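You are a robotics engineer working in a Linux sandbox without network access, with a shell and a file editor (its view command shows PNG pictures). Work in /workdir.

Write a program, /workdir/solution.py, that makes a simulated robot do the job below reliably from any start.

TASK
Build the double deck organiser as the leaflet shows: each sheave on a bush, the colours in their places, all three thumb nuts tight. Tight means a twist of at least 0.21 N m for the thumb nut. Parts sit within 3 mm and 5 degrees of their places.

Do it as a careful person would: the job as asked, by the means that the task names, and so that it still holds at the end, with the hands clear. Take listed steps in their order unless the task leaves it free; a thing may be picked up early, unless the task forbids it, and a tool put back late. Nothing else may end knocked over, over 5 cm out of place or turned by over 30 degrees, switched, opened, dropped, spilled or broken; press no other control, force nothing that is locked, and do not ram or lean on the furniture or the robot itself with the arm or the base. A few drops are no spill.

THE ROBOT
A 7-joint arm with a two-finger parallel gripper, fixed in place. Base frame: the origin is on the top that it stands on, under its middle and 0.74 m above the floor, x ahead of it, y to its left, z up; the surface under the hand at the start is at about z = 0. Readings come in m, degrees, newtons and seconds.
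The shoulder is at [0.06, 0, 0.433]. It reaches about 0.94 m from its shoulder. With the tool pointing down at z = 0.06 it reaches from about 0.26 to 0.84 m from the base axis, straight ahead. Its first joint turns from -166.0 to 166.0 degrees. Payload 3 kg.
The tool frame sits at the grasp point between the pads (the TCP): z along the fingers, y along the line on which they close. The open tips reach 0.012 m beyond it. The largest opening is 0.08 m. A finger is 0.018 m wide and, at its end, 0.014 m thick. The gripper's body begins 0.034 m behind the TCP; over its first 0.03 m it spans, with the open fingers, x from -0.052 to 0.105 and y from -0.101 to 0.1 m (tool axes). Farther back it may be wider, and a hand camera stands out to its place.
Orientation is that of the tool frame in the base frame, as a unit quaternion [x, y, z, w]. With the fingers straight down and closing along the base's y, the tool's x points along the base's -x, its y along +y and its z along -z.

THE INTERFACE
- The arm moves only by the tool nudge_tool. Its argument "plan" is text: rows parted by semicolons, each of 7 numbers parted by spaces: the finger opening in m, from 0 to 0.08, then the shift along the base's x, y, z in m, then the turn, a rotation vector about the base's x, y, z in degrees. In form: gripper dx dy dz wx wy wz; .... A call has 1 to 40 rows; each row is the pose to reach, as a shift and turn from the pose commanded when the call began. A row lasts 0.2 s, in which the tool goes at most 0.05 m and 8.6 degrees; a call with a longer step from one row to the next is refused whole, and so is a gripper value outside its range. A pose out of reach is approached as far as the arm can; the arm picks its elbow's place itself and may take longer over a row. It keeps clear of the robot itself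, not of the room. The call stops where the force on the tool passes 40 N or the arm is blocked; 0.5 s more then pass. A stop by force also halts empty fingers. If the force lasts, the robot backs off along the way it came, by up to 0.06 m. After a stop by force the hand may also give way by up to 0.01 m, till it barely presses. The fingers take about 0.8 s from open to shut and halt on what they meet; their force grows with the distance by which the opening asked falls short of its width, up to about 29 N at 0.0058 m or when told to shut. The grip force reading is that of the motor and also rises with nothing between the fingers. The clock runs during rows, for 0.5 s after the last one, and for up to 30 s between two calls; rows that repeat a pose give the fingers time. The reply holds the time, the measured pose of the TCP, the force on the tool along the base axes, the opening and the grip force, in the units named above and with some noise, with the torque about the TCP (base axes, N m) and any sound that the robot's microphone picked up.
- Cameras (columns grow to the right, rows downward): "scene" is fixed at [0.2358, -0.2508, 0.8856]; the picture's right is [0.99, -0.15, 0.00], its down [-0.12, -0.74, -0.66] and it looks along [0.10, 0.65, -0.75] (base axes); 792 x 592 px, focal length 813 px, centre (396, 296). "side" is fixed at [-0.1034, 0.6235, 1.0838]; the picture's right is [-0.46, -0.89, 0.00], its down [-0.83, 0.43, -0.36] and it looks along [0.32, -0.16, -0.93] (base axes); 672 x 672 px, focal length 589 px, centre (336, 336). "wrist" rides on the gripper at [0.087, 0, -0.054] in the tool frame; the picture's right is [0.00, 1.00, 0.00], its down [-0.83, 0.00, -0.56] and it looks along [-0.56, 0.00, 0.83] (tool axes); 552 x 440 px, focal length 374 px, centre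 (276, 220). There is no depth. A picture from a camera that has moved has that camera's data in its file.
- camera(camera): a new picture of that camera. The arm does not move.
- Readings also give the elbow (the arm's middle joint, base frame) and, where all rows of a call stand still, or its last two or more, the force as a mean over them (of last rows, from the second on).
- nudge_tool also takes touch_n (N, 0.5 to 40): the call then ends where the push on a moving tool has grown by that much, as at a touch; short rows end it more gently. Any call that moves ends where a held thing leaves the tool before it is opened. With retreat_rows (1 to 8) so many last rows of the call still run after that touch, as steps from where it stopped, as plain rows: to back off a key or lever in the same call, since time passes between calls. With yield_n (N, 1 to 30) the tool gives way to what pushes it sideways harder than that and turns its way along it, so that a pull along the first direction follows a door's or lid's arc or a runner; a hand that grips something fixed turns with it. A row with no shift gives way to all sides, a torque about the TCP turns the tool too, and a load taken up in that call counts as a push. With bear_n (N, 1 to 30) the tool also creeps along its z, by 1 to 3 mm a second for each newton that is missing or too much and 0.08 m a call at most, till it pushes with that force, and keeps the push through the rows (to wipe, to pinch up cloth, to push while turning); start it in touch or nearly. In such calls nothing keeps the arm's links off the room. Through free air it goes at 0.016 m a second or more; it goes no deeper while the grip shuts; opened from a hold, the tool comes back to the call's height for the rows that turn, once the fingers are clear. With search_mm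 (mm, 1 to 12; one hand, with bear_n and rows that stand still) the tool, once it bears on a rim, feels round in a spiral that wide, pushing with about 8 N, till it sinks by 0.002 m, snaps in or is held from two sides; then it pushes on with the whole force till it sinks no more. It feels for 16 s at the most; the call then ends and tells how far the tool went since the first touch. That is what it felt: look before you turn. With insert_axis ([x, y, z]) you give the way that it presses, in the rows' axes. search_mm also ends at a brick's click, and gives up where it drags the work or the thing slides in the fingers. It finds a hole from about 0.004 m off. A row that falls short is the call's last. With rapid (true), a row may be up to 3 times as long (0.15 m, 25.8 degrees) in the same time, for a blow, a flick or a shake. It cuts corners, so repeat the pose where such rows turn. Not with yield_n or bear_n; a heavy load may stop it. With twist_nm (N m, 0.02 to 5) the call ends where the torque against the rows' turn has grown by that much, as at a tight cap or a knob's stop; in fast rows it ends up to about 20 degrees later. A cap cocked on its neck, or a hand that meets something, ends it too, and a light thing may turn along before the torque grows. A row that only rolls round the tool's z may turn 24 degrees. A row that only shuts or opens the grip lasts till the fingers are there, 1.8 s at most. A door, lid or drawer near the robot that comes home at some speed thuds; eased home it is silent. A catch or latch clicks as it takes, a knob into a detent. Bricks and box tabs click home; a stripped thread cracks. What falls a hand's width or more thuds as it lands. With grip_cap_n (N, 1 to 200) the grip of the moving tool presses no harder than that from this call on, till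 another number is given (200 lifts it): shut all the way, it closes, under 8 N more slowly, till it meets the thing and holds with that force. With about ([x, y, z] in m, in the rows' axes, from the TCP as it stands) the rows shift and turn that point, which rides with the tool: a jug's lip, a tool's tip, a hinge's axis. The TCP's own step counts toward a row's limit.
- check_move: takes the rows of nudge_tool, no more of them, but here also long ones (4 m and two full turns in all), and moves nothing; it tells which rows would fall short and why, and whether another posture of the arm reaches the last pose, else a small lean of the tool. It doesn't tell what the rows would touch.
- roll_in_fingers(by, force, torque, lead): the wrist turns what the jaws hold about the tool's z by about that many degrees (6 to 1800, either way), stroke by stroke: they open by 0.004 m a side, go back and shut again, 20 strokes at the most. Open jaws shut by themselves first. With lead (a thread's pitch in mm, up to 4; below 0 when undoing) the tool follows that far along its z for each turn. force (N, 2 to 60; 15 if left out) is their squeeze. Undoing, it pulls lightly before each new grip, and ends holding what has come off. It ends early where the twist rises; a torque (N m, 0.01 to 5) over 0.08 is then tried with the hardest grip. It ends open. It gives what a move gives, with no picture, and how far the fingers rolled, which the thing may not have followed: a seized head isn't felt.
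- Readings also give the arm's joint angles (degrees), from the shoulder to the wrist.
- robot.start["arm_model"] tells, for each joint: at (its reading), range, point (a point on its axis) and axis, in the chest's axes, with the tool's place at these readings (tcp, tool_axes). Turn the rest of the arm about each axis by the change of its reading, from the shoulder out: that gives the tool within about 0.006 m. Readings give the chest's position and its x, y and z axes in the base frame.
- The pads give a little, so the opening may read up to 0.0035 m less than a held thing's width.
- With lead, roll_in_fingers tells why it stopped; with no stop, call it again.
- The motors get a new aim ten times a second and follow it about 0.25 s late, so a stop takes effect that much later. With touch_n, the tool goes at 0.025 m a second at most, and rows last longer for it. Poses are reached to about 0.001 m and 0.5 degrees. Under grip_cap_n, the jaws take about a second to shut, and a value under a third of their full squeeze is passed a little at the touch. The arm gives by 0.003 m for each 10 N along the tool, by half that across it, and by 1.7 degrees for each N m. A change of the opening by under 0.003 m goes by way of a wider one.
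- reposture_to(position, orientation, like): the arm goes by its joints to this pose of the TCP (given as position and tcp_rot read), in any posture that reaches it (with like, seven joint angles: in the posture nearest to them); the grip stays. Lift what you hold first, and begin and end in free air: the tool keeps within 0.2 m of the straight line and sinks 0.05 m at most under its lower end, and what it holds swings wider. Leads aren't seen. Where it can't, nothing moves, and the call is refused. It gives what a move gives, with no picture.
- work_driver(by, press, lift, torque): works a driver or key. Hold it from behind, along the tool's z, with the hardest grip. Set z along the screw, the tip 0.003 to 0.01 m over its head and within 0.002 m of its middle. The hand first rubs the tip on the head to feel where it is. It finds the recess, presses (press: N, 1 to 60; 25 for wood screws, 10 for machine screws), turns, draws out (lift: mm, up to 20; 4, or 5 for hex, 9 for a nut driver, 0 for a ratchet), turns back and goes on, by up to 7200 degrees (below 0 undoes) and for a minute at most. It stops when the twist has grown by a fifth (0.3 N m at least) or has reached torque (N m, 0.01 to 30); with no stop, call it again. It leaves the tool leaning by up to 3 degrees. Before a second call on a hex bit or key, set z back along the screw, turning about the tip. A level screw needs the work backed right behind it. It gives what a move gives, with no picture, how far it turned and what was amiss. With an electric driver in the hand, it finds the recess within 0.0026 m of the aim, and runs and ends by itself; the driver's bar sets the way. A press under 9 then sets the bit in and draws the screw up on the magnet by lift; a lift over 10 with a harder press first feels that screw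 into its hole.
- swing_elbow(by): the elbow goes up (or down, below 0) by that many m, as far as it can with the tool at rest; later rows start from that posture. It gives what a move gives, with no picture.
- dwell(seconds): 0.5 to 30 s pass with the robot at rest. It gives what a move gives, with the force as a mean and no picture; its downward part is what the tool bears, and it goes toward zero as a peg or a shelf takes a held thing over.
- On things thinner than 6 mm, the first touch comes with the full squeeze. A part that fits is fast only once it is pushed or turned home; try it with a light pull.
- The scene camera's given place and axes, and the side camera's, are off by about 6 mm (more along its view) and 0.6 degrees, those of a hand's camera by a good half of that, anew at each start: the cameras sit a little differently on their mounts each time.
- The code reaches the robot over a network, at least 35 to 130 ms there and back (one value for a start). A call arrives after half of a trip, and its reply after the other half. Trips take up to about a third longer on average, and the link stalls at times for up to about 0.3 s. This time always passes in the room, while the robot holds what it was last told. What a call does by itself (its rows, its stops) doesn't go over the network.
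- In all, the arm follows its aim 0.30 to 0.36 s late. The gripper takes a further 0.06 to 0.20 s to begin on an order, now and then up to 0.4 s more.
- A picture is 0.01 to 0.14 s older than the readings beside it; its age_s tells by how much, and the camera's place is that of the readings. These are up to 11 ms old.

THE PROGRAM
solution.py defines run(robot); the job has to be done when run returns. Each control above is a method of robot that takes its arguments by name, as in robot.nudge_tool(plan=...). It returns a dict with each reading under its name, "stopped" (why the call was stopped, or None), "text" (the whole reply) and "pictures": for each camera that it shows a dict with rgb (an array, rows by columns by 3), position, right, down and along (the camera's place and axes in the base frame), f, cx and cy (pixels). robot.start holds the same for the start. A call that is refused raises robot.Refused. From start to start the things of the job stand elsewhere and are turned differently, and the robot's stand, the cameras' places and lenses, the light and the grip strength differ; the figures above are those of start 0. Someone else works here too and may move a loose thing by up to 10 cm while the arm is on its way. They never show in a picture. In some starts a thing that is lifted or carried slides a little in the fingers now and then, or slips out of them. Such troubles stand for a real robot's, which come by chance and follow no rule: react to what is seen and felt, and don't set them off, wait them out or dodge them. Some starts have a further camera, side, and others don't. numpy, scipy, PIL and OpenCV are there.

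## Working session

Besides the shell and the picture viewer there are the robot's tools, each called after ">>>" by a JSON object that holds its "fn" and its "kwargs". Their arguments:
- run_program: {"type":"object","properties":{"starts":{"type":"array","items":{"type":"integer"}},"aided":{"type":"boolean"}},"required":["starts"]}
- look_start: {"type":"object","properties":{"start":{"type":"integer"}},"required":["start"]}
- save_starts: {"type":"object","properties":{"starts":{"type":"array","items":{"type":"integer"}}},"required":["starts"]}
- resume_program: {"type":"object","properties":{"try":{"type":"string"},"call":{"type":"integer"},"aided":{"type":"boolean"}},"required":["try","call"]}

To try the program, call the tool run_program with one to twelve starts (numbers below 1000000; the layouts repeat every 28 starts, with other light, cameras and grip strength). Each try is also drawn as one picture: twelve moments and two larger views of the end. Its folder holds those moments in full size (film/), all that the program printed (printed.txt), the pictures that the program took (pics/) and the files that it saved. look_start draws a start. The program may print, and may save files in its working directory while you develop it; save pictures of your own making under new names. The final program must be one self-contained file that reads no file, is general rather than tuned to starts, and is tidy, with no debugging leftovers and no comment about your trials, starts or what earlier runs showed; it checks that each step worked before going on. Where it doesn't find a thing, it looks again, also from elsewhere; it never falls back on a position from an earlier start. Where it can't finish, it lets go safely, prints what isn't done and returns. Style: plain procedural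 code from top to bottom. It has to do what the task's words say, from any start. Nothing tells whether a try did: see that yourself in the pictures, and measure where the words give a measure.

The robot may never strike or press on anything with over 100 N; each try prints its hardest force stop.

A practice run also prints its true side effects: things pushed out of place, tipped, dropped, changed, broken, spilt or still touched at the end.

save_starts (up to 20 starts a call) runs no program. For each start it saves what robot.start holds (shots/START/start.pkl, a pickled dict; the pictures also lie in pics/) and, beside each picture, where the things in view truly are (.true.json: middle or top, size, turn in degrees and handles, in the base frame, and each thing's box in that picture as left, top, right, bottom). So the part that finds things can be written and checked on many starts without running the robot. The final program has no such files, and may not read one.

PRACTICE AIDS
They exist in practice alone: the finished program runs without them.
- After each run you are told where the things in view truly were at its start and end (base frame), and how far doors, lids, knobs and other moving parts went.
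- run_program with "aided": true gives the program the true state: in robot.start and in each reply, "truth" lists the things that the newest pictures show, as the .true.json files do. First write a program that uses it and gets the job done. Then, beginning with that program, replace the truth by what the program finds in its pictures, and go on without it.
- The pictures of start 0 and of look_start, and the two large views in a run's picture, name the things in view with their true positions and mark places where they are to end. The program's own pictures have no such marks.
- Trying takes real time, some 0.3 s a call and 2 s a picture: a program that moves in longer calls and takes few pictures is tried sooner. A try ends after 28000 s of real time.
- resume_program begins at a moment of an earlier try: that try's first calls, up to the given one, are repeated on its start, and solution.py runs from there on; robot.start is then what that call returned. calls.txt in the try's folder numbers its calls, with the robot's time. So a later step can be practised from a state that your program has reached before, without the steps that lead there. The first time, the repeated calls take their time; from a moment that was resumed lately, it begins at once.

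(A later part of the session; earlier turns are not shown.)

```bash
cd /workdir; cat src/e_parts.py src/f_room.py
```

```text
# ---------------------------------------------------------------- finding the parts

def edge_field(views, grid):
    """Edges on a level grid, as doubled directions averaged over the views, and its colours."""
    cell = np.linalg.norm(grid[0, 1] - grid[0, 0])
    field, colour, count = np.zeros(grid.shape[:2], np.complex64), 0.0, 0.0
    for view in views:
        rgb, seen = from_above(view, grid)
        cells_per_pixel = (view["eye"][2] - grid[0, 0, 2]) / view["f"] / cell
        level = cv2.GaussianBlur(np.log(rgb + 25.0), (0, 0), 0.6 * max(cells_per_pixel, 1.0))
        dx, dy = (cv2.Sobel(level, -1, n, 1 - n, scale=max(cells_per_pixel, 1.0) / 8) for n in (1, 0))
        xx, yy, xy = (np.einsum("ijk,ijk->ij", a, b) for a, b in ((dx, dx), (dy, dy), (dx, dy)))
        seen = cv2.erode(seen.astype(np.uint8), np.ones((5, 5)))
        field += seen * (xx - yy + 2j * xy) / (xx + yy + 0.004)
        colour, count = colour + rgb * seen[..., None], count + seen.astype(np.float32)
    count = np.maximum(count, 1.0)
    return field / count, colour / count[..., None]


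def circle(radius, count=72):
    """Points and normals of a circle, as complex numbers."""
    normals = np.exp(2j * np.pi * np.arange(count) / count)
    return radius * normals, normals


def rectangle(half_length, half_width):
    along, across = np.linspace(-half_length, half_length, 48), np.linspace(-half_width, half_width, 24)
    points = np.r_[along + 1j * half_width, along - 1j * half_width, 1j * across + half_length, 1j * across - half_length]
    return points, np.r_[np.full(48, 1j), np.full(48, -1j), np.ones(24), -np.ones(24)]


def outline_score(field, cell, outline, yaw=0.0):
    """For each cell, how much of the outline, centred there, lies on edges that run its way."""
    turn = np.exp(1j * np.radians(yaw))
    points, normals = outline[0] * turn / cell, outline[1] * turn
    reach = int(abs(points).max()) + 2
    kernel = np.zeros((2 * reach + 1,) * 2, np.complex64)
    for right, down in ((0, 0), (0, 1), (1, 0), (1, 1)):
        x, y = np.floor(points.real) + right, np.floor(points.imag) + down
        share = (1 - abs(points.real - x)) * (1 - abs(points.imag - y)) / len(points)
        np.add.at(kernel, (y.astype(int) + reach, x.astype(int) + reach), share * normals ** 2)
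    return sum(cv2.filter2D(np.ascontiguousarray(part(field)), -1, np.ascontiguousarray(part(kernel)),
                            borderType=cv2.BORDER_CONSTANT) for part in (np.real, np.imag))


def peaks(score, spacing, least):
    """Rows and columns of the local maxima, best first."""
    rows, columns = np.nonzero((score == ndimage.maximum_filter(score, 2 * spacing + 1)) & (score > least))
    order = np.argsort(-score[rows, columns])
    return list(zip(rows[order], columns[order]))


def colour_at(colour, row, column, offsets):
    """Median colour at offsets, in cells, from a cell."""
    return np.median(sample(colour, np.dstack([column + offsets.real, row + offsets.imag]))[0], axis=0)


def sheave_colour(tone):
    """The name of a colour, given as a multiple of the table's."""
    hue = cv2.cvtColor((tone / tone.max()).astype(np.float32)[None, None], cv2.COLOR_RGB2HSV)[0, 0, 0]
    name = min(HUES, key=lambda colour: abs(wrap(hue - HUES[colour])))
    if tone.max() > (1.15 if name == "green" else 1.5) * tone.min():
        return name
    return "white" if tone.mean() > 1.0 else "black"


def summit(score, grid, row, column):
    """Place of a peak, finer than the grid."""
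    shift = np.zeros(2)
    if 0 < row < len(score) - 1 and 0 < column < len(score.T) - 1:
        lines = np.array([score[row, column - 1:column + 2], score[row - 1:row + 2, column]])
        shift = steepest(lines, np.arange(-1.0, 2.0))[0]
    return grid[row, column, :2] + shift * np.linalg.norm(grid[0, 1] - grid[0, 0])


def table_round(colour, row, column, offsets, reference):
    """The table's colour round a thing, and the share of its surroundings that is table."""
    ring = sample(colour, np.dstack([column + offsets.real, row + offsets.imag]))[0]
    alike = (np.linalg.norm(tint(ring) - reference, axis=1) < 0.16) & (ring.min(axis=1) > 15)
    return (np.percentile(ring[alike], 70, axis=0) if alike.any() else np.ones(3)), alike.mean()


def find_rings(views, centre, half, cell, reference):
    """Bushes, sheaves and nuts that lie flat on the table."""
    grid = level_grid(centre, half, cell, 0.0138)
    field, colour = edge_field(views, grid)
    found = []
    for kind, (radius, bore, _) in RINGS.items():
        rim, hole = (outline_score(field, cell, circle(r)).clip(0) for r in (radius - 0.0004, bore + 0.0002))
        score = np.sqrt(rim * hole)
        for row, column in peaks(score, int(radius / cell), 0.45):
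            table, share = table_round(colour, row, column, circle((radius + 0.014) / cell)[0], reference)
            tone = (colour_at(colour, row, column, circle((radius + bore) / 2 / cell)[0]) + 1.0) / table
            brass = tone[1] > 1.28 * tone[2]
            if share > 0.3 and (kind == "sheave" or brass == (kind == "bush")):
                found.append({"kind": kind, "name": sheave_colour(tone) + " sheave" if kind == "sheave" else kind,
                              "at": np.r_[summit(score, grid, row, column), 0.0], "yaw": 0.0, "lying": False,
                              "score": float(score[row, column])})
    return found


def plate_outline():
    holes = [(circle(PLATE_HOLE, 24)[0] + x, circle(PLATE_HOLE, 24)[1]) for x in STUDS]
    return tuple(np.concatenate(both) for both in zip(rectangle(*PLATE[:2]), *holes))


def find_plates(views, centre, half, cell, reference, yaws=range(0, 180, 2)):
    """Plates that lie level, on the rack or on the table."""
    found = []
    for rest in (RACK_TOP, 0.0):
        grid = level_grid(centre, half, cell, rest + PLATE[2] - 0.0003)
        field, colour = edge_field(views, grid)
        scores = np.array([outline_score(field, cell, plate_outline(), yaw) for yaw in yaws])
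        for row, column in peaks(scores.max(axis=0), int(0.02 / cell), 0.45):
            best = scores[:, row, column].argmax()
            turn = np.exp(1j * np.radians(yaws[best])) / cell
            table, share = table_round(colour, row, column, rectangle(0.11, 0.04)[0] * turn, reference)
            tone = np.mean(colour_at(colour, row, column, rectangle(0.085, 0.012)[0] * turn) / table)
            if share > 0.15:
                found.append({"kind": "plate", "name": "middle plate" if tone > 0.85 else "cover plate",
                              "at": np.r_[summit(scores[best], grid, row, column), rest], "yaw": float(yaws[best]),
                              "lying": False, "score": float(scores[best, row, column])})
    return found


def overlap(first, second):
    if first["kind"] == "plate":
        first, second = second, first
    offset = (first["at"] - second["at"]) @ turn_z(second["yaw"])
    if second["kind"] == "plate":
        return abs(offset[0]) < PLATE[0] and abs(offset[1]) < PLATE[1] + 0.004
    return np.hypot(*offset[:2]) < 0.8 * (RINGS[first["kind"]][0] + RINGS[second["kind"]][0])


def sift_finds(job, found):
    """Keep the finds that lie on the open table; where two overlap, the clearer one."""
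    kept = []
    for part in sorted(found, key=lambda p: -p["score"] - (p["kind"] == "plate")):
        from_base = abs((part["at"] - on_base(job["base"], [0, 0, 0])) @ turn_z(job["base"][2]))[:2]
        if (job["room"]["open"][cells(job["room"], part["at"])] and (from_base > WOOD[:2]).any()
                and (from_base < WORK_AREA).all() and not any(overlap(part, other) for other in kept)):
            kept.append(part)
    return kept


# ---------------------------------------------------------------- what stands in the way

def tint(rgb):
    """Colour without brightness."""
    level = np.log(np.asarray(rgb, np.float32) + 8.0)
    return np.stack([level[..., 1] - level[..., 0], level[..., 1] - level[..., 2]], axis=-1)


def table_tint(views, base):
    """The tint of the table, taken from round the base."""
    grid = level_grid(base, (0.2, 0.08), 0.004, 0.0, base[2])
    beside = (abs((grid - on_base(base, [0, 0, 0])) @ turn_z(base[2])) > np.add(WOOD, 0.015)).any(axis=2)
    pictures = [from_above(view, grid) for view in views]
    return np.median(np.concatenate([tint(rgb[seen & beside]) for rgb, seen in pictures]), axis=0)


def long_patches(mask, pixels):
    _, patches, boxes, _ = cv2.connectedComponentsWithStats(mask)
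    return mask * (np.hypot(boxes[:, cv2.CC_STAT_WIDTH], boxes[:, cv2.CC_STAT_HEIGHT]) > pixels)[patches]


def table_mask(view, reference):
    """Pixels that show bare table, smooth and of its tint in light or shade, or tape on it."""
    rgb = cv2.GaussianBlur(view["rgb"].astype(np.float32), (0, 0), 1.2)
    level = np.log(rgb + 25.0)
    rough = np.sqrt(sum((cv2.Sobel(level, -1, n, 1 - n, scale=1 / 8) ** 2).sum(axis=2) for n in (0, 1)))
    smooth = (rough < 0.035) & view["free"]
    off = tint(rgb) - reference
    alike = smooth & (np.linalg.norm(off, axis=2) < 0.08)
    if alike.mean() < 0.03:
        return alike
    off -= np.median(off[alike], axis=0)
    shade = np.log(rgb[..., 1] + 8.0) - np.log(np.median(rgb[..., 1][alike]) + 8.0)
    warm = 0.05 + 0.22 * (-shade).clip(0, 0.7)
    alike = smooth & (off[..., 0] > -warm) & (off[..., 0] < 0.08) & (abs(off[..., 1]) < 0.09) & (shade > -1.2)
    alike = cv2.morphologyEx((alike & (shade < 0.7)).astype(np.uint8), cv2.MORPH_OPEN, np.ones((5, 5)))
    table = long_patches(alike, 70)
    hue = cv2.cvtColor(rgb / 255.0, cv2.COLOR_RGB2HSV)[..., 0]
    tape = long_patches(((redness(rgb) > 0.1) & (hue > 16) & (hue < 40)).astype(np.uint8), 100)
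    return (table | (cv2.dilate(tape, np.ones((11, 11))) & cv2.morphologyEx(table, cv2.MORPH_CLOSE, np.ones((21, 21))))) > 0


def table_votes(views, points):
    """How many views see bare table through each point, and how many can tell at all."""
    table, seen = np.zeros((2, *points.shape[:2]), np.float32)
    for view in views:
        pixels = project(view, points)
        visible = sample(view["telling"], pixels) > 0.99
        table += visible * sample(view["table"], pixels)
        seen += visible
    return table, seen


def discount(views, points):
    """Pixels that show a known thing, the hull of these points, tell nothing of the table."""
    for view in views:
        ahead = points[(points - view["eye"]) @ view["axes"][:, 2] > 0.03]
        if len(ahead) > 2:
            hull = cv2.convexHull(project(view, ahead).round().astype(np.int32))
            cv2.fillConvexPoly(view["telling"], hull, 0)
            cv2.polylines(view["telling"], [hull], True, 0, 9)


def block(low, high, spacing):
    """Points on the faces of a box."""
    axes = [np.linspace(a, b, 2 + int((b - a) / spacing)) for a, b in zip(low, high)]
    points = np.stack(np.meshgrid(*axes), axis=-1).reshape(-1, 3)
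    return points[(np.isclose(points, low) | np.isclose(points, high)).any(axis=1)]


def drum(radius, low, high, spacing):
    """Points on the side of a cylinder about z."""
    ring = circle(radius, int(2 * np.pi * radius / spacing) + 1)[0]
    return np.array([[p.real, p.imag, z] for z in np.linspace(low, high, 2 + int((high - low) / spacing)) for p in ring])


def body(part):
    """Points on a part's surface, from the middle of its underside."""
    if part["kind"] == "plate":
        return block((-PLATE[0], -PLATE[1], 0), PLATE, 0.007) @ turn_z(part["yaw"]).T
    radius, _, height = RINGS[part["kind"]]
    if part["lying"]:
        return (drum(radius, -height / 2, height / 2, 0.005)[:, ::-1] + radius * UP) @ turn_z(part["yaw"]).T
    return drum(radius, 0, height, 0.005)


def rack_under(plate):
    """Points round the stretch of the rack on which a plate lies."""
    return block((-0.072, -0.036, 0), (0.072, 0.036, RACK_TOP), 0.03) @ turn_z(plate["yaw"]).T + plate["at"] * [1, 1, 0]


def find_boards(views, matches):
    """The leaning leaflets: printed planes, with axes along the foot, up the slope and off the face."""
    misses, points = cross_rays(matches)
    points = points[(abs(misses) < 0.7) & (points[:, 2] > 0.02)]
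    chance = np.random.default_rng(0)
    boards = []
    while len(points) > 25 and len(boards) < 3:
        trios = points[chance.integers(len(points), size=(3000, 3))]
        normals = np.cross(trios[:, 1] - trios[:, 0], trios[:, 2] - trios[:, 0])
        normals /= np.linalg.norm(normals, axis=1)[:, None] + 1e-12
        offsets = points[None] - trios[:, :1]
        on = (abs(np.einsum("ijk,ik->ij", offsets, normals)) < 0.003) & (np.linalg.norm(offsets, axis=2) < 0.25)
        on = on[(on.sum(axis=1) * (abs(abs(normals[:, 2]) - 0.5) < 0.25)).argmax()]
        if on.sum() < 25:
            break
        middle = np.median(points[on], axis=0)
        centroid = points[on].mean(axis=0)
        normal = np.linalg.svd(points[on] - centroid, full_matrices=False)[2][2]
        normal *= np.sign(normal[2])
        along = np.cross(UP, normal) / np.hypot(*normal[:2])
        slope = np.cross(normal, along)
        foot = centroid + along * ((middle - centroid) @ along) - slope * centroid[2] / slope[2]
        steps = np.arange(-0.6, 0.6001, 0.002)
        strip = foot + steps[:, None] * along + np.arange(0.02, 0.11, 0.005)[:, None, None] * slope
        table, seen = table_votes(views, strip)
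        beside = steps[table.sum(axis=0) > 0.3 * seen.sum(axis=0) - 0.1]
        ends = beside[beside < 0].max(initial=-0.6) + 0.003, beside[beside > 0].min(initial=0.6) - 0.003
        board = {"foot": foot, "axes": np.column_stack([along, slope, normal]), "ends": ends}
        if 0.25 < normal[2] < 0.75 and ends[1] - ends[0] > 0.1:
            boards.append(board)
        local = (points - foot) @ board["axes"]
        points = points[~on & ~((abs(local[:, 2]) < 0.03) & (local[:, 0] > ends[0]) & (local[:, 0] < ends[1]))]
    return boards


def find_walls(views, grid, bare):
    """Long straight edges of the table with wood beyond them, as (point, outward normal)."""
    wood = sum(seen * np.where(redness(rgb) > 0.15, 1.0, -1.0) for rgb, seen in (from_above(v, grid) for v in views)) > 0
    wide = cv2.morphologyEx(wood.astype(np.uint8), cv2.MORPH_OPEN, np.ones((25, 25)))
    rim = (wide > cv2.erode(wide, np.ones((3, 3)))) & (cv2.dilate(bare.astype(np.uint8), np.ones((9, 9))) > 0)
    points, table = grid[rim][:, :2], grid[bare][::20, :2]
    chance = np.random.default_rng(0)
    walls = []
    for _ in range(4):
        if len(points) < 80:
            break
        pairs = points[chance.integers(len(points), size=(300, 2))]
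        pairs = pairs[np.linalg.norm(pairs[:, 0] - pairs[:, 1], axis=1) > 0.01]
        normals = (pairs[:, 1] - pairs[:, 0])[:, ::-1] * [1, -1]
        normals /= np.linalg.norm(normals, axis=1)[:, None]
        on = abs(np.einsum("ijk,ik->ij", points[None] - pairs[:, :1], normals)) < 0.003
        on = on[on.sum(axis=1).argmax()]
        point = points[on].mean(axis=0)
        normal = np.linalg.svd(points[on] - point, full_matrices=False)[2][-1]
        normal *= np.sign(normal @ point)
        if on.sum() >= 80 and np.mean((table - point) @ normal > 0.01) < 0.01:
            walls.append((point, normal))
        points = points[~on]
    return walls


def board_heights(board, grid):
    """Height of a leaflet over each cell; -1 beside it."""
    offsets = grid - board["foot"]
    along, normal = offsets @ board["axes"][:, 0], board["axes"][:, 2]
    height = -(offsets @ normal) / normal[2]
    inside = (along > board["ends"][0]) & (along < board["ends"][1]) & (height > 0)
    return np.where(inside, np.minimum(height, BOARD_TOP), -1.0)


def map_room(views, matches, base, reference):
    """The table as a grid, with the leaflets, the robot's stand and the walls."""
    for view in views:
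        view["table"], view["telling"] = table_mask(view, reference), view["free"].astype(np.uint8)
    grid = level_grid(base, 0.66, CELL, 0.0)
    fixed = np.full(grid.shape[:2], -1.0, np.float32)
    for board in find_boards(views, matches):
        fixed = np.maximum(fixed, board_heights(board, grid), dtype=np.float32)
        face = block((board["ends"][0], 0, -0.001), (board["ends"][1], BOARD_TOP / board["axes"][2, 1], 0), 0.04)
        discount(views, face @ board["axes"].T + board["foot"])
    low, high = STAND
    fixed[((grid > low) & (grid < high))[..., :2].all(axis=2)] = high[2]
    discount(views, block(np.subtract(low, (0.03, 0.03, 0.06)), np.add(high, (0.03, 0.03, 0.0)), 0.05))
    table, seen = table_votes(views, grid)
    beyond = np.full(fixed.shape, -1.0)
    for point, normal in find_walls(views, grid, table > 0.3 * seen):
        beyond = np.maximum(beyond, (grid[..., :2] - point) @ normal)
    return {"grid": grid, "fixed": fixed, "beyond": beyond, "open": (fixed < 0) & (beyond < 0),
            "bare": table > 0.3 * seen}


def map_other_things(room, views, base, parts):
    """Add whatever else stands on the table, as high as no view sees the table through it."""
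    discount(views, on_base(base, block((-WOOD[0], -WOOD[1], 0), WOOD, 0.05)))
    discount(views, on_base(base, block((STUDS[2], -0.004, 0), (STUDS[0], 0.004, STUD_TOP), 0.05)))
    for part in parts:
        discount(views, body(part) + part["at"])
        if part["kind"] == "plate":
            discount(views, rack_under(part))
    table, seen = table_votes(views, room["grid"])
    covered = (table <= 0.3 * seen) & (seen > 1) & (cv2.erode(room["open"].astype(np.uint8), np.ones((11, 11))) > 0)
    levels, tops = np.arange(0.004, 0.125, 0.004), []
    for feet in np.array_split(room["grid"][covered], 1 + np.count_nonzero(covered) // 20000):
        table, seen = table_votes(views, feet[:, None] + levels[:, None] * UP)
        tops.append(0.004 * np.cumprod((table <= 0.2 * seen) & (seen > 1), axis=1).sum(axis=1))
    things = np.full(covered.shape, -1.0, np.float32)
    things[covered] = np.concatenate(tops)
    things[long_patches((things > 0.032).astype(np.uint8), 22) == 0] = -1.0
    room["fixed"] = np.maximum(room["fixed"], cv2.dilate(things, disc(2)))


def disc(radius):
    return (np.hypot(*np.mgrid[-radius:radius + 1, -radius:radius + 1]) <= radius + 0.3).astype(np.uint8)


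def cells(room, points):
    """Rows and columns of the room's grid under these points."""
    index = np.rint((points[..., :2] - room["grid"][0, 0, :2]) / CELL).astype(np.int32).clip(0, len(room["grid"]) - 1)
    return index[..., 1], index[..., 0]
```

```bash
cd /workdir; cat src/g_survey.py src/h_plan.py
```

```text
# ---------------------------------------------------------------- looking round

def viewpoint(target, height, yaw, tilt):
    """The pose at which the camera, at this height, has the target in mid-picture."""
    axes = tool_axes([0, 0, 0, yaw, tilt])
    along = axes @ CAMERA_AXES[:, 2]
    eye = np.r_[target[:2], 0.0] + along * height / along[2]
    place = eye - axes @ CAMERA_IN_TOOL
    return np.r_[place, yaw_within_range(yaw, place), tilt]


def locate_base(job):
    """Rough place and line of the base, seen from close to the robot: (x, y, yaw)."""
    here = job["pose"]
    hints = [(0.0, *here[:2], 0.0)]
    for name, picture in job["reading"]["pictures"].items():
        if name != "wrist":
            view = {"rgb": picture["rgb"], "f": picture["f"], "centre": np.array([picture["cx"], picture["cy"]]),
                    "eye": np.array(picture["position"]), "free": np.ones(picture["rgb"].shape[:2], bool),
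                    "axes": np.column_stack([picture["right"], picture["down"], picture["along"]])}
            hints.append(spot_base(view, (0, 0), 0.8, range(0, 180, 9), 0.005))
    first = bearing(max(hints)[1:3])
    move(job, np.r_[here[:2], max(here[2], HIGH), here[3:]])
    move(job, np.r_[turn_z(bearing(here)) @ [NEAR, 0, HIGH], here[3:]])
    for swing in (0, 35, -35, 70, -70, 105, -105, 140, -140):
        angle = wrap(first + swing)
        pose = np.r_[turn_z(angle) @ [NEAR, 0, HIGH], angle, 5.0]
        if not (reachable(job, [pose]) and move(job, pose)):
            continue
        view = take_view(job)
        score, x, y, yaw = spot_base(view, turn_z(angle) @ [0.55, 0, 0], 0.42, range(0, 180, 6), 0.004)
        if score > 0.5:
            return np.array(spot_base(view, (x, y), 0.16, yaw + np.arange(-5, 6), 0.001)[1:])
    return None


def survey(job, base, looks):
    """Take pictures round the base. A look is (along, across, height, yaw, tilt), with
    along, across and yaw counted away from the robot."""
    along = turn_z(base[2])[:, 0]
    across = np.cross(UP, along)
    along, across = (axis * np.copysign(1.0, axis[:2] @ base[:2]) for axis in (along, across))
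    hand = np.cross(across, along)[2]
    views = []
    for a, b, height, yaw, tilt in looks:
        pose = viewpoint(np.r_[base[:2], 0.0] + a * along + b * across, height, bearing(across) + hand * yaw, tilt)
        if travel(job, pose) if "built" in job else reachable(job, [pose]) and move(job, pose):
            views.append(take_view(job))
    return views


# ---------------------------------------------------------------- planning

def hand_points(opening):
    """Points on the fingers and between their tips, the gripper, its camera and the wrist."""
    finger = np.concatenate([block((-0.009, opening / 2, z - 0.012), (0.009, opening / 2 + thick, z), 0.006)
                             for z, thick in FINGER])
    return np.concatenate([finger, finger * [1, -1, 1], block((-0.008, -opening / 2, 0.01), (0.008, opening / 2, TIP), 0.008),
                           block(*CAMERA_BODY, 0.007) @ CAMERA_AXES.T + CAMERA_IN_TOOL,
                           *(block(low, high, 0.009) for low, high in HAND),
                           drum(0.046, -0.15, -0.105, 0.015), drum(0.055, -0.29, -0.15, 0.02)])


def height_map(job, without=None):
    """How high everything stands but the part that is to be gripped; -1 over bare table."""
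    room = job["room"]
    solids = job["built"] + [body(part) + part["at"] for part in job["parts"] if part is not without]
    if without is None or without["kind"] != "plate":
        solids += job["racks"]
    heights = np.full(room["fixed"].shape, -1.0, np.float32)
    for points in sorted(solids, key=lambda p: p[:, 2].max()):
        cv2.fillConvexPoly(heights, cv2.convexHull(np.column_stack(cells(room, points)[::-1])), points[:, 2].max())
    heights[room["beyond"] > WALL_GAP] = 9.0
    return np.maximum(heights, room["fixed"])


def with_margins(heights):
    return [cv2.dilate(heights, disc(round(margin / CELL))) + margin for margin in MARGINS]


def clearance(room, levels, points, poses):
    """For each pose, the widest margin by which these points of the tool keep off everything."""
    world = points.astype(np.float32) @ tool_axes(poses).astype(np.float32).transpose(0, 2, 1)
    world += poses[:, None, :3]
    under = np.ravel_multi_index(cells(room, world), levels[0].shape)
    passed = sum((world[..., 2] > level.take(under)).all(axis=1) for level in levels)
    return np.r_[0.0, MARGINS][passed * (world[..., 2].min(axis=1) > 0.001)]


def in_sight(room, heights, eyes, target):
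    points = target + np.linspace(0.05, 1.0, 60)[:, None, None] * (eyes - target)
    return (points[..., 2] > heights[cells(room, points)]).all(axis=0)


def arm_strain(poses):
    """How far the wrist would be outside the range in which the arm is at ease."""
    axes = tool_axes(poses)
    flange = poses[:, :3] - 0.21 * axes[..., 2] - SHOULDER
    inward = -flange + axes[..., 2] * (flange * axes[..., 2]).sum(axis=1, keepdims=True)
    distance = np.linalg.norm(flange + 0.088 * inward / np.linalg.norm(inward, axis=1, keepdims=True), axis=1)
    return np.maximum(0.25 - distance, distance - 0.68).clip(0)


def width_of(part):
    return 2 * (PLATE[1] if part["kind"] == "plate" else RINGS[part["kind"]][0])


def height_of(part):
    return PLATE[2] if part["kind"] == "plate" else RINGS[part["kind"]][2]


def grip_poses(part, tilt, along, aside):
    """Poses all round a part, or both ways along it, with the part so far off the jaws' middle."""
    yaws = part["yaw"] + np.arange(0.0, 360.0, 180.0 if part["kind"] == "plate" or part["lying"] else 5.0)
    yaws = yaw_within_range(yaws, part["at"])
    yaws = yaws[abs(yaws - bearing(part["at"]) - np.mean(YAW_RANGE)) < np.ptp(YAW_RANGE) / 2]
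    poses = np.column_stack([np.zeros((len(yaws), 3)), yaws, np.full(len(yaws), tilt)])
    tips = max(0.0018 - part["at"][2], -0.0005) if part["kind"] == "plate" else 0.003
    tips = height_of(part) if abs(aside) > 0.04 else tips
    pads = tips + 0.006 * np.cos(np.radians(tilt)) + 0.009 * abs(np.sin(np.radians(tilt)))
    pads = max(pads, width_of(part) / 2) if part["lying"] else pads
    level = tool_axes(poses * [1, 1, 1, 1, 0])
    poses[:, :3] = part["at"] + pads * UP - level @ [along, aside, 0.0] - tool_axes(poses) @ [0.0, 0.0, TIP - 0.006]
    return poses


def grip_offsets(part, awkward):
    """Where a part may be between the open jaws: (along, aside, opening, cost).
    Beyond the jaws, a finger tip comes down on top of it to draw it out."""
    width = width_of(part)
    slack = (0.08 - width) / 2 - 0.003
    alongs = (0.0, 0.012, -0.012, 0.024, -0.024) if part["kind"] == "plate" else (0.0, 0.004, -0.004)
    offsets = [(0.0, 0.006, 0.0), (0.0, 0.003, 0.5)]
    if awkward or part["kind"] == "plate":
        offsets += [(share * slack, 0.003, 1.5 + abs(share)) for share in (0.5, -0.5, 1.0, -1.0)]
    if awkward and part["kind"] != "plate" and not part["lying"]:
        offsets += [(side * (0.0375 + width / 2), 0.0, 5.0) for side in (1, -1)]
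    return [(along, aside, min(width + 2 * (gap + abs(aside)), 0.08), cost + 1.2 * abs(along) / max(alongs))
            for along in alongs for aside, gap, cost in offsets]


def grip_choices(job, part, tilts, offsets):
    """Ways to grip a part that keep clear of everything else, best first."""
    heights = height_map(job, part)
    levels, choices = with_margins(heights), []
    regrip = 6.0 if part["kind"] == "plate" else 2.0
    for along, aside, opening, cost in offsets:
        points = hand_points(opening)
        for tilt in tilts:
            poses = grip_poses(part, tilt, along, aside)
            margins = clearance(job["room"], levels, points, poses)
            eyes = poses[:, :3] + HOVER * UP + tool_axes(poses) @ CAMERA_IN_TOOL
            hidden = ~in_sight(job["room"], heights, eyes, part["at"] + height_of(part) * UP)
            lean = 2 - abs(tilt - 12) / 18 if part["lying"] else abs(tilt) / 20 + regrip * (tilt != 0)
            costs = (cost + 0.016 / margins.clip(1e-6) + lean + 3 * hidden + 80 * arm_strain(poses)
                     + abs(poses[:, 3] - job["pose"][3]) / 300)
            choices += [{"cost": costs[n], "pose": poses[n], "opening": opening, "aside": aside, "hidden": hidden[n]}
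                        for n in np.flatnonzero(costs < 25)]
    return sorted(choices, key=lambda choice: choice["cost"])


def way_is_clear(job, levels, points, stops):
    """A wide margin all the way; only its ends may be as tight as they are."""
    legs = []
    for start, goal in zip(stops, stops[1:]):
        length = np.linalg.norm(goal[:3] - start[:3]) + np.radians(abs(goal[3:] - start[3:])) @ [0.11, 0.25]
        legs.append(between(start, goal, np.linspace(0, 1, 2 + int(length / 0.012))))
    poses = np.concatenate(legs)
    margins = clearance(job["room"], levels, points, poses)
    needed = np.full(len(poses), MARGINS[-1])
    for end in (0, -1):
        needed[np.linalg.norm(poses[:, :2] - poses[end, :2], axis=1) < 0.04] = 0.0
    tight = max(min(margins[0], margins[-1]) - 0.0021, 0.001 * (margins[0] > 0))
    return (margins >= np.maximum(needed, tight)).all() and margins[-1] > 0


def find_way(job, goal, then=()):
    """Stops on the lowest clear way to a goal, turning over the base if there is no room elsewhere."""
    start = job["pose"]
    points = hand_points(job["reading"]["opening"])
    if job["held"]:
        points = np.r_[points, job["held"]["points"]]
    levels = with_margins(height_map(job))
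    asked = 0
    for rise in (0.0, 0.03, 0.07, 0.12, 0.18, 0.25):
        height = max(start[2], goal[2]) + rise
        first, last = (np.r_[pose[:2], height, pose[3:]] for pose in (start, goal))
        hubs = [np.r_[job["base"][:2] * share, height] for share in (1.0, 0.75)]
        for middle in [[], *([np.r_[hub, start[3:]], np.r_[hub, goal[3:]]] for hub in hubs)]:
            stops = [start, first, *middle, last, goal]
            stops = [stop for before, stop in zip(stops, stops[1:]) if abs(stop - before).max() > 1e-4] or [goal]
            if asked < 3 and way_is_clear(job, levels, points, [start, *stops]):
                if reachable(job, [*stops, *then]):
                    return stops
                asked += 1
    return None


def travel(job, goal, then=()):
    """Go to a goal from which the arm can go on through the poses in then. None if there is no way."""
    if job["reading"]["elbow"][2] < 0.5:
        job["reading"] = job["robot"].swing_elbow(by=0.25)
    stops = find_way(job, goal, then)
    return stops and all(move(job, stop, 0.03) for stop in stops)


def go_to_best(job, choices, hover):
    """Go so high over the best of these choices that the arm can reach. None if there is none."""
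    refused = []
    for choice in choices:
        pose = choice["pose"]
        if len(refused) < 8 and not any((abs(pose - other) < (0.04, 0.04, 0.04, 18, 10)).all() for other in refused):
            arrived = travel(job, shifted(pose, hover * UP), [pose] if hover else [])
            if arrived is not None:
                return choice if arrived else None
            refused.append(pose)
    return None


def view_choices(job, target, height, taken):
    """Poses with a free view of a place, best first, and unlike the views taken already."""
    heights = height_map(job)
    poses = np.array([viewpoint(target, height + rise, yaw, tilt)
                      for rise in (0.0, 0.06, 0.14) for yaw in range(0, 360, 15) for tilt in (0, 15, 30)])
    eyes = poses[:, :3] + tool_axes(poses) @ CAMERA_IN_TOOL
    good = ((clearance(job["room"], with_margins(heights), hand_points(job["reading"]["opening"]), poses) == MARGINS[-1])
            & in_sight(job["room"], heights, eyes, np.r_[target[:2], target[2] + 0.022]))
    turned = poses[:, 3] - np.degrees(np.arctan2(poses[:, 1], poses[:, 0])) - np.mean(YAW_RANGE)
    costs = 10 * eyes[:, 2] + 80 * arm_strain(poses) + abs(poses[:, 3] - job["pose"][3]) / 150 + poses[:, 4] / 50
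    for view in taken:
        costs += 30 * (0.6 * height - np.linalg.norm((eyes - view["eye"])[:, :2], axis=1)).clip(0)
    good &= abs(turned) < np.ptp(YAW_RANGE) / 2
    return [{"pose": poses[n]} for n in np.argsort(costs) if good[n]]


def clear_spots(job, part):
    """Places on the bare table with plenty of room for a part, nearest first."""
    room = job["room"]
    free = (height_map(job) < 0) & (cv2.morphologyEx(room["bare"].astype(np.uint8), cv2.MORPH_CLOSE, disc(20)) > 0)
    space = CELL * cv2.distanceTransform((free & room["open"]).astype(np.uint8), cv2.DIST_L2, 5)
    grid = room["grid"]
    score = (space.clip(0, 0.11 if part["kind"] == "plate" else 0.065)
             - 0.08 * np.linalg.norm(grid[..., :2] - 0.8 * job["base"][:2], axis=2)
             - 0.5 * (0.38 - np.linalg.norm(grid, axis=2)).clip(0))
    return [grid[cell] for cell in peaks(score, 20, -1.0)[:6] if space[cell] > 0.012 + abs(body(part)[:, :2]).max()]
```

```bash
cd /workdir; cat src/i_work.py
```

```text
# ---------------------------------------------------------------- keeping track of the parts

def picture_edges(view):
    """Edges of a picture as doubled directions, in two channels."""
    level = cv2.GaussianBlur(np.log(view["rgb"].astype(np.float32) + 25.0), (0, 0), 1.0)
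    dx, dy = (cv2.Sobel(level, -1, n, 1 - n, scale=1 / 8) for n in (1, 0))
    xx, yy, xy = ((a * b).sum(axis=2) for a, b in ((dx, dx), (dy, dy), (dx, dy)))
    return np.dstack([xx - yy, 2 * xy]) / (xx + yy + 0.003)[..., None]


def top_edges(part):
    """Points and tangents of the edges of a part's top."""
    if part["kind"] == "plate":
        points, normals = plate_outline()
    else:
        radius, bore, _ = RINGS[part["kind"]]
        points, normals = (np.concatenate(both) for both in zip(circle(radius - 0.0004), circle(bore + 0.0002)))
    points, tangents = (np.column_stack([z.real, z.imag, np.zeros(len(z))]) @ turn_z(part["yaw"]).T
                        for z in (points, 1j * normals))
    return part["at"] + points + (height_of(part) - CHAMFERS[part["kind"]]) * UP, tangents


def side_edges(part, eye):
    """Points and tangents of the edges that a ring on its side shows to an eye."""
    radius, bore, height = RINGS[part["kind"]]
    middle = part["at"] + radius * UP
    axis, across = turn_z(part["yaw"]).T[:2]
    near = np.copysign(height / 2 - 0.0004, (eye - middle) @ axis) * axis
    ring = circle(1.0, 36)[0][:, None]
    out, round_about = ring.real * across + ring.imag * UP, ring.real * UP - ring.imag * across
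    facing = out @ (eye - middle) > radius
    flanks = radius * out[facing != np.roll(facing, 1)][:, None] + np.linspace(-0.7, 0.7, 10)[:, None] * near
    points = np.r_[near + radius * out, near + bore * out[::2], radius * out[facing] - near, flanks.reshape(-1, 3)]
    tangents = np.r_[round_about, round_about[::2], round_about[facing], np.tile(axis, (flanks.size // 3, 1))]
    return middle + points, tangents


def edge_match(view, part, shifts):
    """For each shift of a part, how well its edges lie on those of the picture."""
    if "edges" not in view:
        view["edges"] = picture_edges(view)
    points, tangents = side_edges(part, view["eye"]) if part["lying"] else top_edges(part)
    run = (project(view, points + 0.001 * tangents) - project(view, points)) @ [1, 1j]
    across = -(run / (abs(run) + 1e-9)) ** 2
    pixels = project(view, points + shifts[:, None])
    seen, field = sample(view["free"], pixels), sample(view["edges"], pixels)
    return (seen * (field[..., 0] * across.real + field[..., 1] * across.imag)).sum(axis=1) / seen.sum(axis=1).clip(40)


def pin_down(views, part, reach):
    """The part where these views show it, within reach of where it was expected."""
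    turns = np.arange(-9, 9) * 10.0 if part["lying"] else np.arange(-4, 5) * 0.6 if part["kind"] == "plate" else np.zeros(1)
    for half, step, turns in ((reach, reach / 10, turns), (reach / 8, reach / 32, turns / 6)):
        shifts = level_grid((0, 0), half, step, 0.0).reshape(-1, 3)
        turned = [dict(part, yaw=part["yaw"] + turn) for turn in turns]
        scores = np.array([np.mean([edge_match(view, other, shifts) for view in views], axis=0) for other in turned])
        n, m = np.unravel_index(scores.argmax(), scores.shape)
        part = dict(turned[n], at=part["at"] + shifts[m], score=scores[n, m])
    return part


def find_lying(job, views, name, centre, half):
    """The likeliest ring of this name on its side, among the spots where the table is hidden by nothing known."""
    kind = name.split()[-1]
    radius = RINGS[kind][0]
    grid = level_grid(centre, half, CELL, radius)
    table, seen = table_votes(views, grid)
    known = (height_map(job) > RACK_TOP + 0.001) | ~job["room"]["open"]
    covered = ((table <= 0.2 * seen) & (seen > 1) & ~known[cells(job["room"], grid)]).astype(np.float32)
    score = box_mean(covered, (0.006, 0.006), CELL)[0] - 0.5 * band_mean(covered, [radius + 0.008] * 2, [radius + 0.016] * 2, CELL)
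    spots = [{"kind": kind, "name": name, "at": grid[cell] * [1, 1, 0], "yaw": 0.0, "lying": True}
             for cell in peaks(score, 5, 0.5)[:25]]
    found = [pin_down([view for view in views if sample(view["free"], project(view, spot["at"][None, None])) > 0] or views,
                      spot, 0.01) for spot in spots]
    trace(job, "lying", views=[views], found=found, scores=sorted(np.round([p["score"] for p in found], 2))[::-1][:4])
    found = [part for part in sift_finds(job, found) if not any(overlap(part, other) for other in job["parts"])]
    return [part for part in found[:1] if part["score"] > 0.33]


def update_parts(job, views, centre, half, with_plates):
    """Bring the list of loose parts up to date with what these views show round a place."""
    room, heights = job["room"], height_map(dict(job, parts=[], racks=[]))
    eyes = np.array([view["eye"] for view in views])
    found = find_rings(views, centre, half, 0.001 if half > 0.15 else 0.0005, job["tint"])
    if with_plates:
        found += find_plates(views, centre, half + 0.1, 0.002, job["tint"])
    found = [part for part in sift_finds(job, found) if in_sight(room, heights, eyes, part["at"] + 0.022 * UP).any()]
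    for view in views:
        view["table"], view["telling"] = table_mask(view, job["tint"]), view["free"]
    for part in job["parts"]:
        table, seen = table_votes(views, 0.7 * body(part)[None] + part["at"] + 0.003 * UP)
        same = [other for other in found if overlap(part, other)]
        if table.sum() > 0.3 * seen.sum() + 3:
            continue
        if not same or (part["kind"] == "plate" and not with_plates):
            found = [other for other in found if not overlap(part, other)] + [part]
        elif same[0]["name"] == part["name"]:
            same[0]["tries"] = part.get("tries", 0)
    job["parts"] = found


def look_round(job, target, height, count):
    """Pictures of a place from several sides."""
    views = []
    for _ in range(count):
        if go_to_best(job, view_choices(job, target, height, views), 0.0):
            views.append(take_view(job))
    return views


def nearest_part(job, name, place, shun=0.0):
    """The part of this name nearest to a place, each failed try at one counting as so much farther."""
    alike = [part for part in job["parts"] if part["name"] == name]
    return min(alike, key=lambda part: np.linalg.norm(part["at"][:2] - place[:2]) + shun * part.get("tries", 0), default=None)


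def forget(job, part):
    job["parts"] = [other for other in job["parts"] if other is not part]


def missing(job, name):
    return sum(part["name"] == name for part in job["parts"]) < sum(step[0] == name for step in job["steps"])


def search(job, name):
    """Look for a part where it was last, and then all over the table."""
    set_fingers(job, 0.08)
    for place, half in ((job["lost"], 0.26), (job["base"], 0.55)):
        if place is None or not missing(job, name):
            continue
        views = look_round(job, place * [1, 1, 0], 0.32, 3) if half < 0.5 else survey(job, place, WIDE_LOOKS)
        if views:
            update_parts(job, views, place, half, "plate" in name)
            if missing(job, name) and "plate" not in name:
                job["parts"] += find_lying(job, views, name, place, half)
        trace(job, "searched", name=name, views=[views], found=job["parts"], missing=missing(job, name))
    job["lost"] = None


# ---------------------------------------------------------------- picking up and setting down

def holds(job):
    return abs(job["reading"]["opening"] + 0.001 - width_of(job["held"]["part"])) < 0.003


def note_loss(job):
    print("the", job["held"]["part"]["name"], "left the fingers")
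    job["lost"], job["held"] = job["pose"][:3].copy(), None


def lower(job, pose, touch, step):
    """Go down to a pose, or till something is in the way. True if the tool got there."""
    return move(job, pose, step, touch_n=touch) or job["pose"][2] < pose[2] + 0.001


def rise_to(job, height):
    return move(job, np.r_[job["pose"][:2], max(job["pose"][2], height), job["pose"][3:]], 0.02)


def view_of_hand(job):
    """A picture that shows the held part, and the part where it should be in it."""
    view = take_view(job)
    view["free"][:] = True
    return view, dict(job["held"]["part"], at=view["tcp"] + view["tool"] @ job["held"]["offset"], yaw=job["pose"][3])


def close_on(job, part):
    """Shut the fingers on a part and note where it is between them. True if they hold it."""
    set_fingers(job, 0.0)
    axes = measured_axes(job)
    offset = (part["at"] - job["reading"]["position"]) @ axes * [1, 0, 1]
    job["held"] = {"part": part, "offset": offset, "points": body(part) @ axes + offset, "grip": job["pose"].copy(),
                   "square": abs(job["pose"][4]) < 3 and not part["lying"]}
    if not holds(job):
        job["held"] = None
        set_fingers(job, min(width_of(part) + 0.012, 0.08))
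    return job["held"] is not None


def check_grip(job):
    """See where along the pads the part has come to lie."""
    view, expected = view_of_hand(job)
    seen = pin_down([view], expected, 0.006)
    shift = (seen["at"] - expected["at"]) @ view["tool"]
    trace(job, "inhand", view=view, offset=job["held"]["offset"].copy(), part=expected, shift=np.round(1e3 * shift, 2), score=round(seen["score"], 2))
    job["held"]["offset"][0] += shift[0] * (1.0 if abs(shift[0]) > 0.0012 else 0.5) * (seen["score"] > 0.35)
    job["held"]["seen"] = (seen["at"] - view["tcp"]) @ view["tool"]


def check_slide(job):
    """See whether the part has slid down between the pads, and allow for it."""
    view, expected = view_of_hand(job)
    drops = np.arange(-0.001, 0.012, 0.00025)
    scores = edge_match(view, dict(expected, at=view["tcp"] + view["tool"] @ job["held"]["seen"]), -drops[:, None] * UP)
    trace(job, "slide", view=view, offset=job["held"]["offset"].copy(), part=expected, drop=round(1e3 * drops[scores.argmax()], 2), score=round(scores.max(), 2))
    if scores.max() > 0.3 and drops[scores.argmax()] > 0.0008:
        job["held"]["offset"][2] += drops[scores.argmax()]


def hover_over(job, part):
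    """Choose a grip for a part and go over it with the fingers opened to suit."""
    plain = [] if part["lying"] else grip_choices(job, part, [0], grip_offsets(part, False))
    choice = go_to_best(job, [choice for choice in plain if choice["cost"] < 5.5], HOVER)
    choice = choice or go_to_best(job, grip_choices(job, part, TILTS, grip_offsets(part, True)), HOVER)
    if choice and abs(job["opening"] - choice["opening"]) > 0.0005:
        set_fingers(job, choice["opening"])
    return choice


def look_closely(job, part, hidden):
    """Look at a part from over it or, where that view is blocked, from elsewhere. None if it has gone."""
    views = look_round(job, part["at"], 0.18, 2) if hidden or part["lying"] else [take_view(job)]
    if not views:
        return None
    by_outline = part["kind"] == "plate" or part["lying"]
    if not by_outline:
        forget(job, part)
    update_parts(job, views, part["at"], 0.12, False)
    found = nearest_part(job, part["name"], part["at"])
    seen = None
    if found and np.linalg.norm(found["at"] - part["at"]) < 0.015:
        forget(job, found)
        seen = dict(pin_down(views, found, 0.006 if by_outline else 0.002), tries=part["tries"])
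    trace(job, "close", views=[views], part=part, seen=seen, shift=seen and np.round(1e3 * (seen["at"] - part["at"]), 1), score=seen and round(seen["score"], 2))
    if seen and seen["score"] > 0.33:
        job["parts"].append(seen)
        return seen
    job["lost"] = part["at"]
    return None


def pick(job, part):
    """Grip a part and lift it, or draw it out of a corner. True if it is in the hand."""
    part["tries"] = part.get("tries", 0) + 1
    choice = hover_over(job, part)
    part = choice and look_closely(job, part, choice["hidden"])
    choice = part and hover_over(job, part)
    if not choice:
        return False
    pose, drawn = choice["pose"], abs(choice["aside"]) > 0.04
    trace(job, "grip", name=part["name"], cost=round(choice["cost"], 1), aside=choice["aside"], pose=np.round(pose, 4))
    near = lower(job, shifted(pose, 0.02 * UP), 6.0, 0.02)
    if near and drawn:
        lower(job, shifted(pose, -0.004 * UP), 4.0, 0.002)
        send(job, np.array([job["pose"]] * 2), bear_n=3.0)
        adopt_measured_pose(job)
        set_fingers(job, 0.0)
        part["at"] = part["at"] - 0.04 * np.sign(choice["aside"]) * tool_axes(pose)[:, 1]
    elif near and lower(job, pose, 4.0, 0.005) and close_on(job, part):
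        forget(job, part)
        if job["held"]["square"]:
            check_grip(job)
    rise_to(job, pose[2] + HOVER)
    if job["held"] and not holds(job):
        note_loss(job)
    return job["held"] is not None


def let_go(job):
    width = width_of(job["held"]["part"])
    job["held"] = None
    set_fingers(job, width + 0.008)


def set_down(job):
    """Put the held part on a clear spot of the table, turning it upright if it lay on its side."""
    held = job["held"]
    tilt = held["grip"][4] if not held["part"]["lying"] else 48.0 if held["grip"][4] < 12 else -25.0
    along = held["offset"][0] * (held["part"]["kind"] == "plate")
    choices = []
    for rank, spot in enumerate(clear_spots(job, held["part"])):
        part = dict(held["part"], at=spot, yaw=job["base"][2], lying=False, tries=0)
        offsets = [(along, 0.0, width_of(part) + 0.012, 0.3 * rank)]
        choices += [dict(choice, part=part) for choice in grip_choices(job, part, [tilt], offsets)]
    choice = go_to_best(job, sorted(choices, key=lambda choice: choice["cost"]), 0.05)
    if not choice and holds(job):
        choice = go_to_best(job, [{"pose": held["grip"], "part": held["part"]}], HOVER)
    if choice and lower(job, shifted(choice["pose"], 0.015 * UP), 6.0, 0.015):
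        lower(job, shifted(choice["pose"], -0.001 * UP), 3.0, 0.003)
    if not holds(job):
        note_loss(job)
    elif choice:
        let_go(job)
        job["parts"].append(choice["part"])
    rise_to(job, 0.1)


def fetch(job, name):
    """Get a part of this name squarely into the hand. False if that fails time and again."""
    for attempt in range(10):
        if job["held"]:
            set_down(job)
        if job["held"]:
            return False
        if missing(job, name) and (job["lost"] is not None or not nearest_part(job, name, job["base"])):
            search(job, name)
        part = nearest_part(job, name, job["base"], 0.1)
        if part is None and attempt > 2:
            return False
        if part and pick(job, part) and job["held"]["square"]:
            return True
    return False


# ---------------------------------------------------------------- putting the parts in their places

def over_stud(job, stud, height, offset):
    """Poses with a point of the tool at a height on a stud's line and the jaws across the row, the nearer first."""
    place = on_base(job["base"], [stud, 0.0, height])
    yaws = yaw_within_range(job["base"][2] + np.array([0.0, 180.0]), place)
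    costs = abs(yaws - job["pose"][3]) + 9 * (abs(yaws - bearing(place) - np.mean(YAW_RANGE)) - 125).clip(0)
    poses = [np.r_[place, yaw, 0.0] for yaw in yaws[np.argsort(costs)]]
    return [shifted(pose, -tool_axes(pose) @ offset) for pose in poses]


def bring_over(job, stud):
    """Carry the held part to just over its stud. True if it is still in the hand."""
    poses = over_stud(job, stud, STUD_TOP + 0.018, job["held"]["offset"])
    if not go_to_best(job, [{"pose": pose} for pose in poses], 0.0) or not holds(job):
        return False
    check_slide(job)
    lower(job, over_stud(job, stud, STUD_TOP + 0.004, job["held"]["offset"])[0], 6.0, 0.006)
    return holds(job)


def underside(job):
    return job["reading"]["position"][2] - job["held"]["offset"][2]


def rub(job):
    """Bear on the held part and work it about a little."""
    angles = np.linspace(0, 6 * np.pi, 36)
    swell = np.sin(angles / 6) ** 0.5
    wobble = np.column_stack([0.0012 * np.cos(angles), 0.0012 * np.sin(angles), 0 * angles, 0.8 * np.sin(1.7 * angles), 0 * angles])
    send(job, job["pose"] + np.nan_to_num(swell)[:, None] * wobble, bear_n=8.0)


def feel_down(job, stud, seat):
    """Feel the held part down its stud, working it free where it catches. True if it is well on."""
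    kind = job["held"]["part"]["kind"]
    floor = max(NUT_START if kind == "nut" else seat, LOWEST_TCP - job["held"]["offset"][2])
    on = {"nut": NUT_START + 0.002, "sheave": seat + RINGS["bush"][2] - 0.004}.get(kind, STUD_TOP - 0.01)
    goal = over_stud(job, stud, floor - 0.001, job["held"]["offset"])[0]
    catches = 0
    while catches < 4 and holds(job) and underside(job) > floor + 0.0012:
        before = underside(job)
        move(job, goal, 0.003, touch_n=8.0)
        trace(job, "insert", name=job["held"]["part"]["name"], under=round(underside(job), 4), force=job["reading"]["force"],
              off=np.round(1e3 * (job["reading"]["position"] - goal[:3]), 1))
        if holds(job) and underside(job) > max(before - 0.001, floor + 0.0012):
            catches += 1
            if catches % 2:
                send(job, np.array([job["pose"]] * 3), bear_n=8.0, search_mm=2.0 if underside(job) < on else 5.0)
            else:
                rub(job)
            adopt_measured_pose(job)
            trace(job, "search", n=catches, stopped=job["reading"]["stopped"], under=round(underside(job), 4))
        goal[:2] = job["pose"][:2]
    return holds(job) and underside(job) < on


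def feel_top(job, part, stud, seat):
    """Press on a part with the finger tips, either side of the stud. How far is its top above where it belongs?"""
    top = seat + height_of(part)
    pose = over_stud(job, stud, top - 0.003, TIP * UP)[0]
    rise_to(job, max(job["pose"][2], top + TIP) + 0.018)
    job["opening"] = 0.028 if part["kind"] == "sheave" else 0.0135
    move(job, np.r_[pose[:2], job["pose"][2], pose[3:]], 0.015)
    set_fingers(job, job["opening"])
    touched = not move(job, pose, 0.003, touch_n=6.0) or job["reading"]["force"][2] > 2.5
    excess = job["reading"]["position"][2] - TIP - top
    trace(job, "feel", name=part["name"], excess=round(1e3 * excess, 1), force=job["reading"]["force"], touched=touched)
    rise_to(job, STUD_TOP + 0.04)
    return excess if touched else -1.0


def grip_again(job, part, stud, height):
    """Take hold of a part that sits on its stud at this height."""
    part = dict(part, at=on_base(job["base"], [stud, 0.0, height]), yaw=job["base"][2])
    pose = over_stud(job, stud, max(height + 0.003 * (part["kind"] != "plate"), LOWEST_TCP - TIP), TIP * UP)[0]
    set_fingers(job, width_of(part) + 0.014)
    move(job, np.r_[pose[:2], job["pose"][2], pose[3:]], 0.015)
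    return lower(job, pose, 6.0, 0.005) and close_on(job, part)


def roll(job, **how):
    job["reading"] = job["robot"].roll_in_fingers(force=15, **how)
    job["opening"] = job["reading"]["opening"]
    adopt_measured_pose(job)
    trace(job, "roll", rolled=job["reading"].get("fingers rolled"), stopped=job["reading"]["stopped"], pose=np.round(job["pose"], 4))
    return job["reading"]["stopped"]


def bears_twist(job):
    """Grip the nut between the fingers and try it. True if it stands the proof twist."""
    set_fingers(job, 0.0)
    gripped = abs(job["reading"]["opening"] - 2 * RINGS["nut"][0]) < 0.004
    slack = max(-job["reading"]["ft_torque"][2], 0.0)
    before = job["reading"]["ft_torque"][2]; yaw = job["pose"][3]
    send(job, job["pose"] - np.arange(1, 41)[:, None] * [0, 0, 0, 0.2, 0], twist_nm=PROOF + slack)
    stood = gripped and "torque" in (job["reading"]["stopped"] or "")
    trace(job, "twist", before=before, turned=round(job["pose"][3] - yaw, 2), stopped=job["reading"]["stopped"], after=job["reading"]["ft_torque"][2])
    set_fingers(job, 0.04)
    return stood


def screw_down(job):
    """Run the held nut down its stud and tighten it. True if it then bears the twist."""
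    job["held"] = None
    return any(roll(job, by=1800, torque=TIGHTEN, lead=PITCH) and bears_twist(job) for _ in range(6))


def settle(job, stud, seat):
    """Leave the held part on its stud and check it, taking it again if it sits high. True once it is home."""
    part = job["held"]["part"]
    for attempt in range(3):
        tight = screw_down(job) if part["kind"] == "nut" else let_go(job) is None
        excess = feel_top(job, part, stud, seat)
        if abs(excess) < 0.0013 and tight:
            job["built"].append(body(dict(part, yaw=job["base"][2])) + on_base(job["base"], [stud, 0.0, seat]))
            return True
        if excess < -0.002 or not grip_again(job, part, stud, seat + excess):
            break
        if part["kind"] == "nut":
            roll(job, by=-900, lead=-PITCH)
            close_on(job, dict(part, at=job["pose"][:3] - 0.015 * UP))
        if not job["held"] or attempt == 2 or not feel_down(job, stud, seat):
            break
    if not job["held"]:
        job["lost"] = job["pose"][:3].copy()
    return False


def fit(job, name, stud, seat):
    """Put a part in its place. True once it is felt to sit there."""
    for _ in range(6):
        if not fetch(job, name):
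            return False
        if bring_over(job, stud) and feel_down(job, stud, seat) and settle(job, stud, seat):
            return True
        if job["held"] and holds(job):
            rise_to(job, STUD_TOP + 0.04)
        if job["held"] and not holds(job):
            note_loss(job)
    return False


def get_to_know(job):
    """Find the base, the room round it and the parts. False if the base is not to be seen."""
    base = locate_base(job)
    if base is None:
        return False
    wide, close = survey(job, base, WIDE_LOOKS), survey(job, base, CLOSE_LOOKS)
    matches = match_features(wide + close)
    job["mount"], base, support = calibrate(wide + close, matches, base)
    job["base"] = base = face_label(wide + close, base)
    job["tint"] = tint = table_tint(wide + close, base)
    job["room"] = map_room(wide, matches, base, tint)
    job["parts"] = sift_finds(job, find_rings(wide, base, 0.55, 0.001, tint) + find_plates(wide, base, 0.45, 0.002, tint))
    map_other_things(job["room"], wide, base, job["parts"])
    job["racks"] = [rack_under(part) for part in job["parts"] if part["kind"] == "plate" and part["at"][2] > 0]
    job["built"] = [on_base(base, block((-x, -y, 0), (x, y, z), 0.05)) for x, y, z in (WOOD, BED)]
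    job["built"] += [on_base(base, drum(0.004, 0.0, STUD_TOP, 0.004) + [stud, 0, 0]) for stud in STUDS]
    trace(job, "survey", base=np.round(base, 4), support=support, parts=len(job["parts"]), views=(wide, close), room=job["room"], found=job["parts"], mount=job["mount"])
    return support > 300


def run(robot):
    steps = [(name, stud, seat) for names, seat in LAYERS for name, stud in zip(names, STUDS if len(names) == 3 else [0.0])]
    job = {"robot": robot, "reading": robot.start, "opening": 0.08, "mount": np.zeros(6), "steps": steps, "held": None, "lost": None}
    adopt_measured_pose(job)
    if get_to_know(job):
        while steps and fit(job, *steps[0]):
            steps.pop(0)
        if job["held"]:
            set_down(job)
        rise_to(job, 0.2)
    print("not done: " + ", ".join(step[0] for step in steps) if steps else "the organiser is built and its nuts are tight")
```

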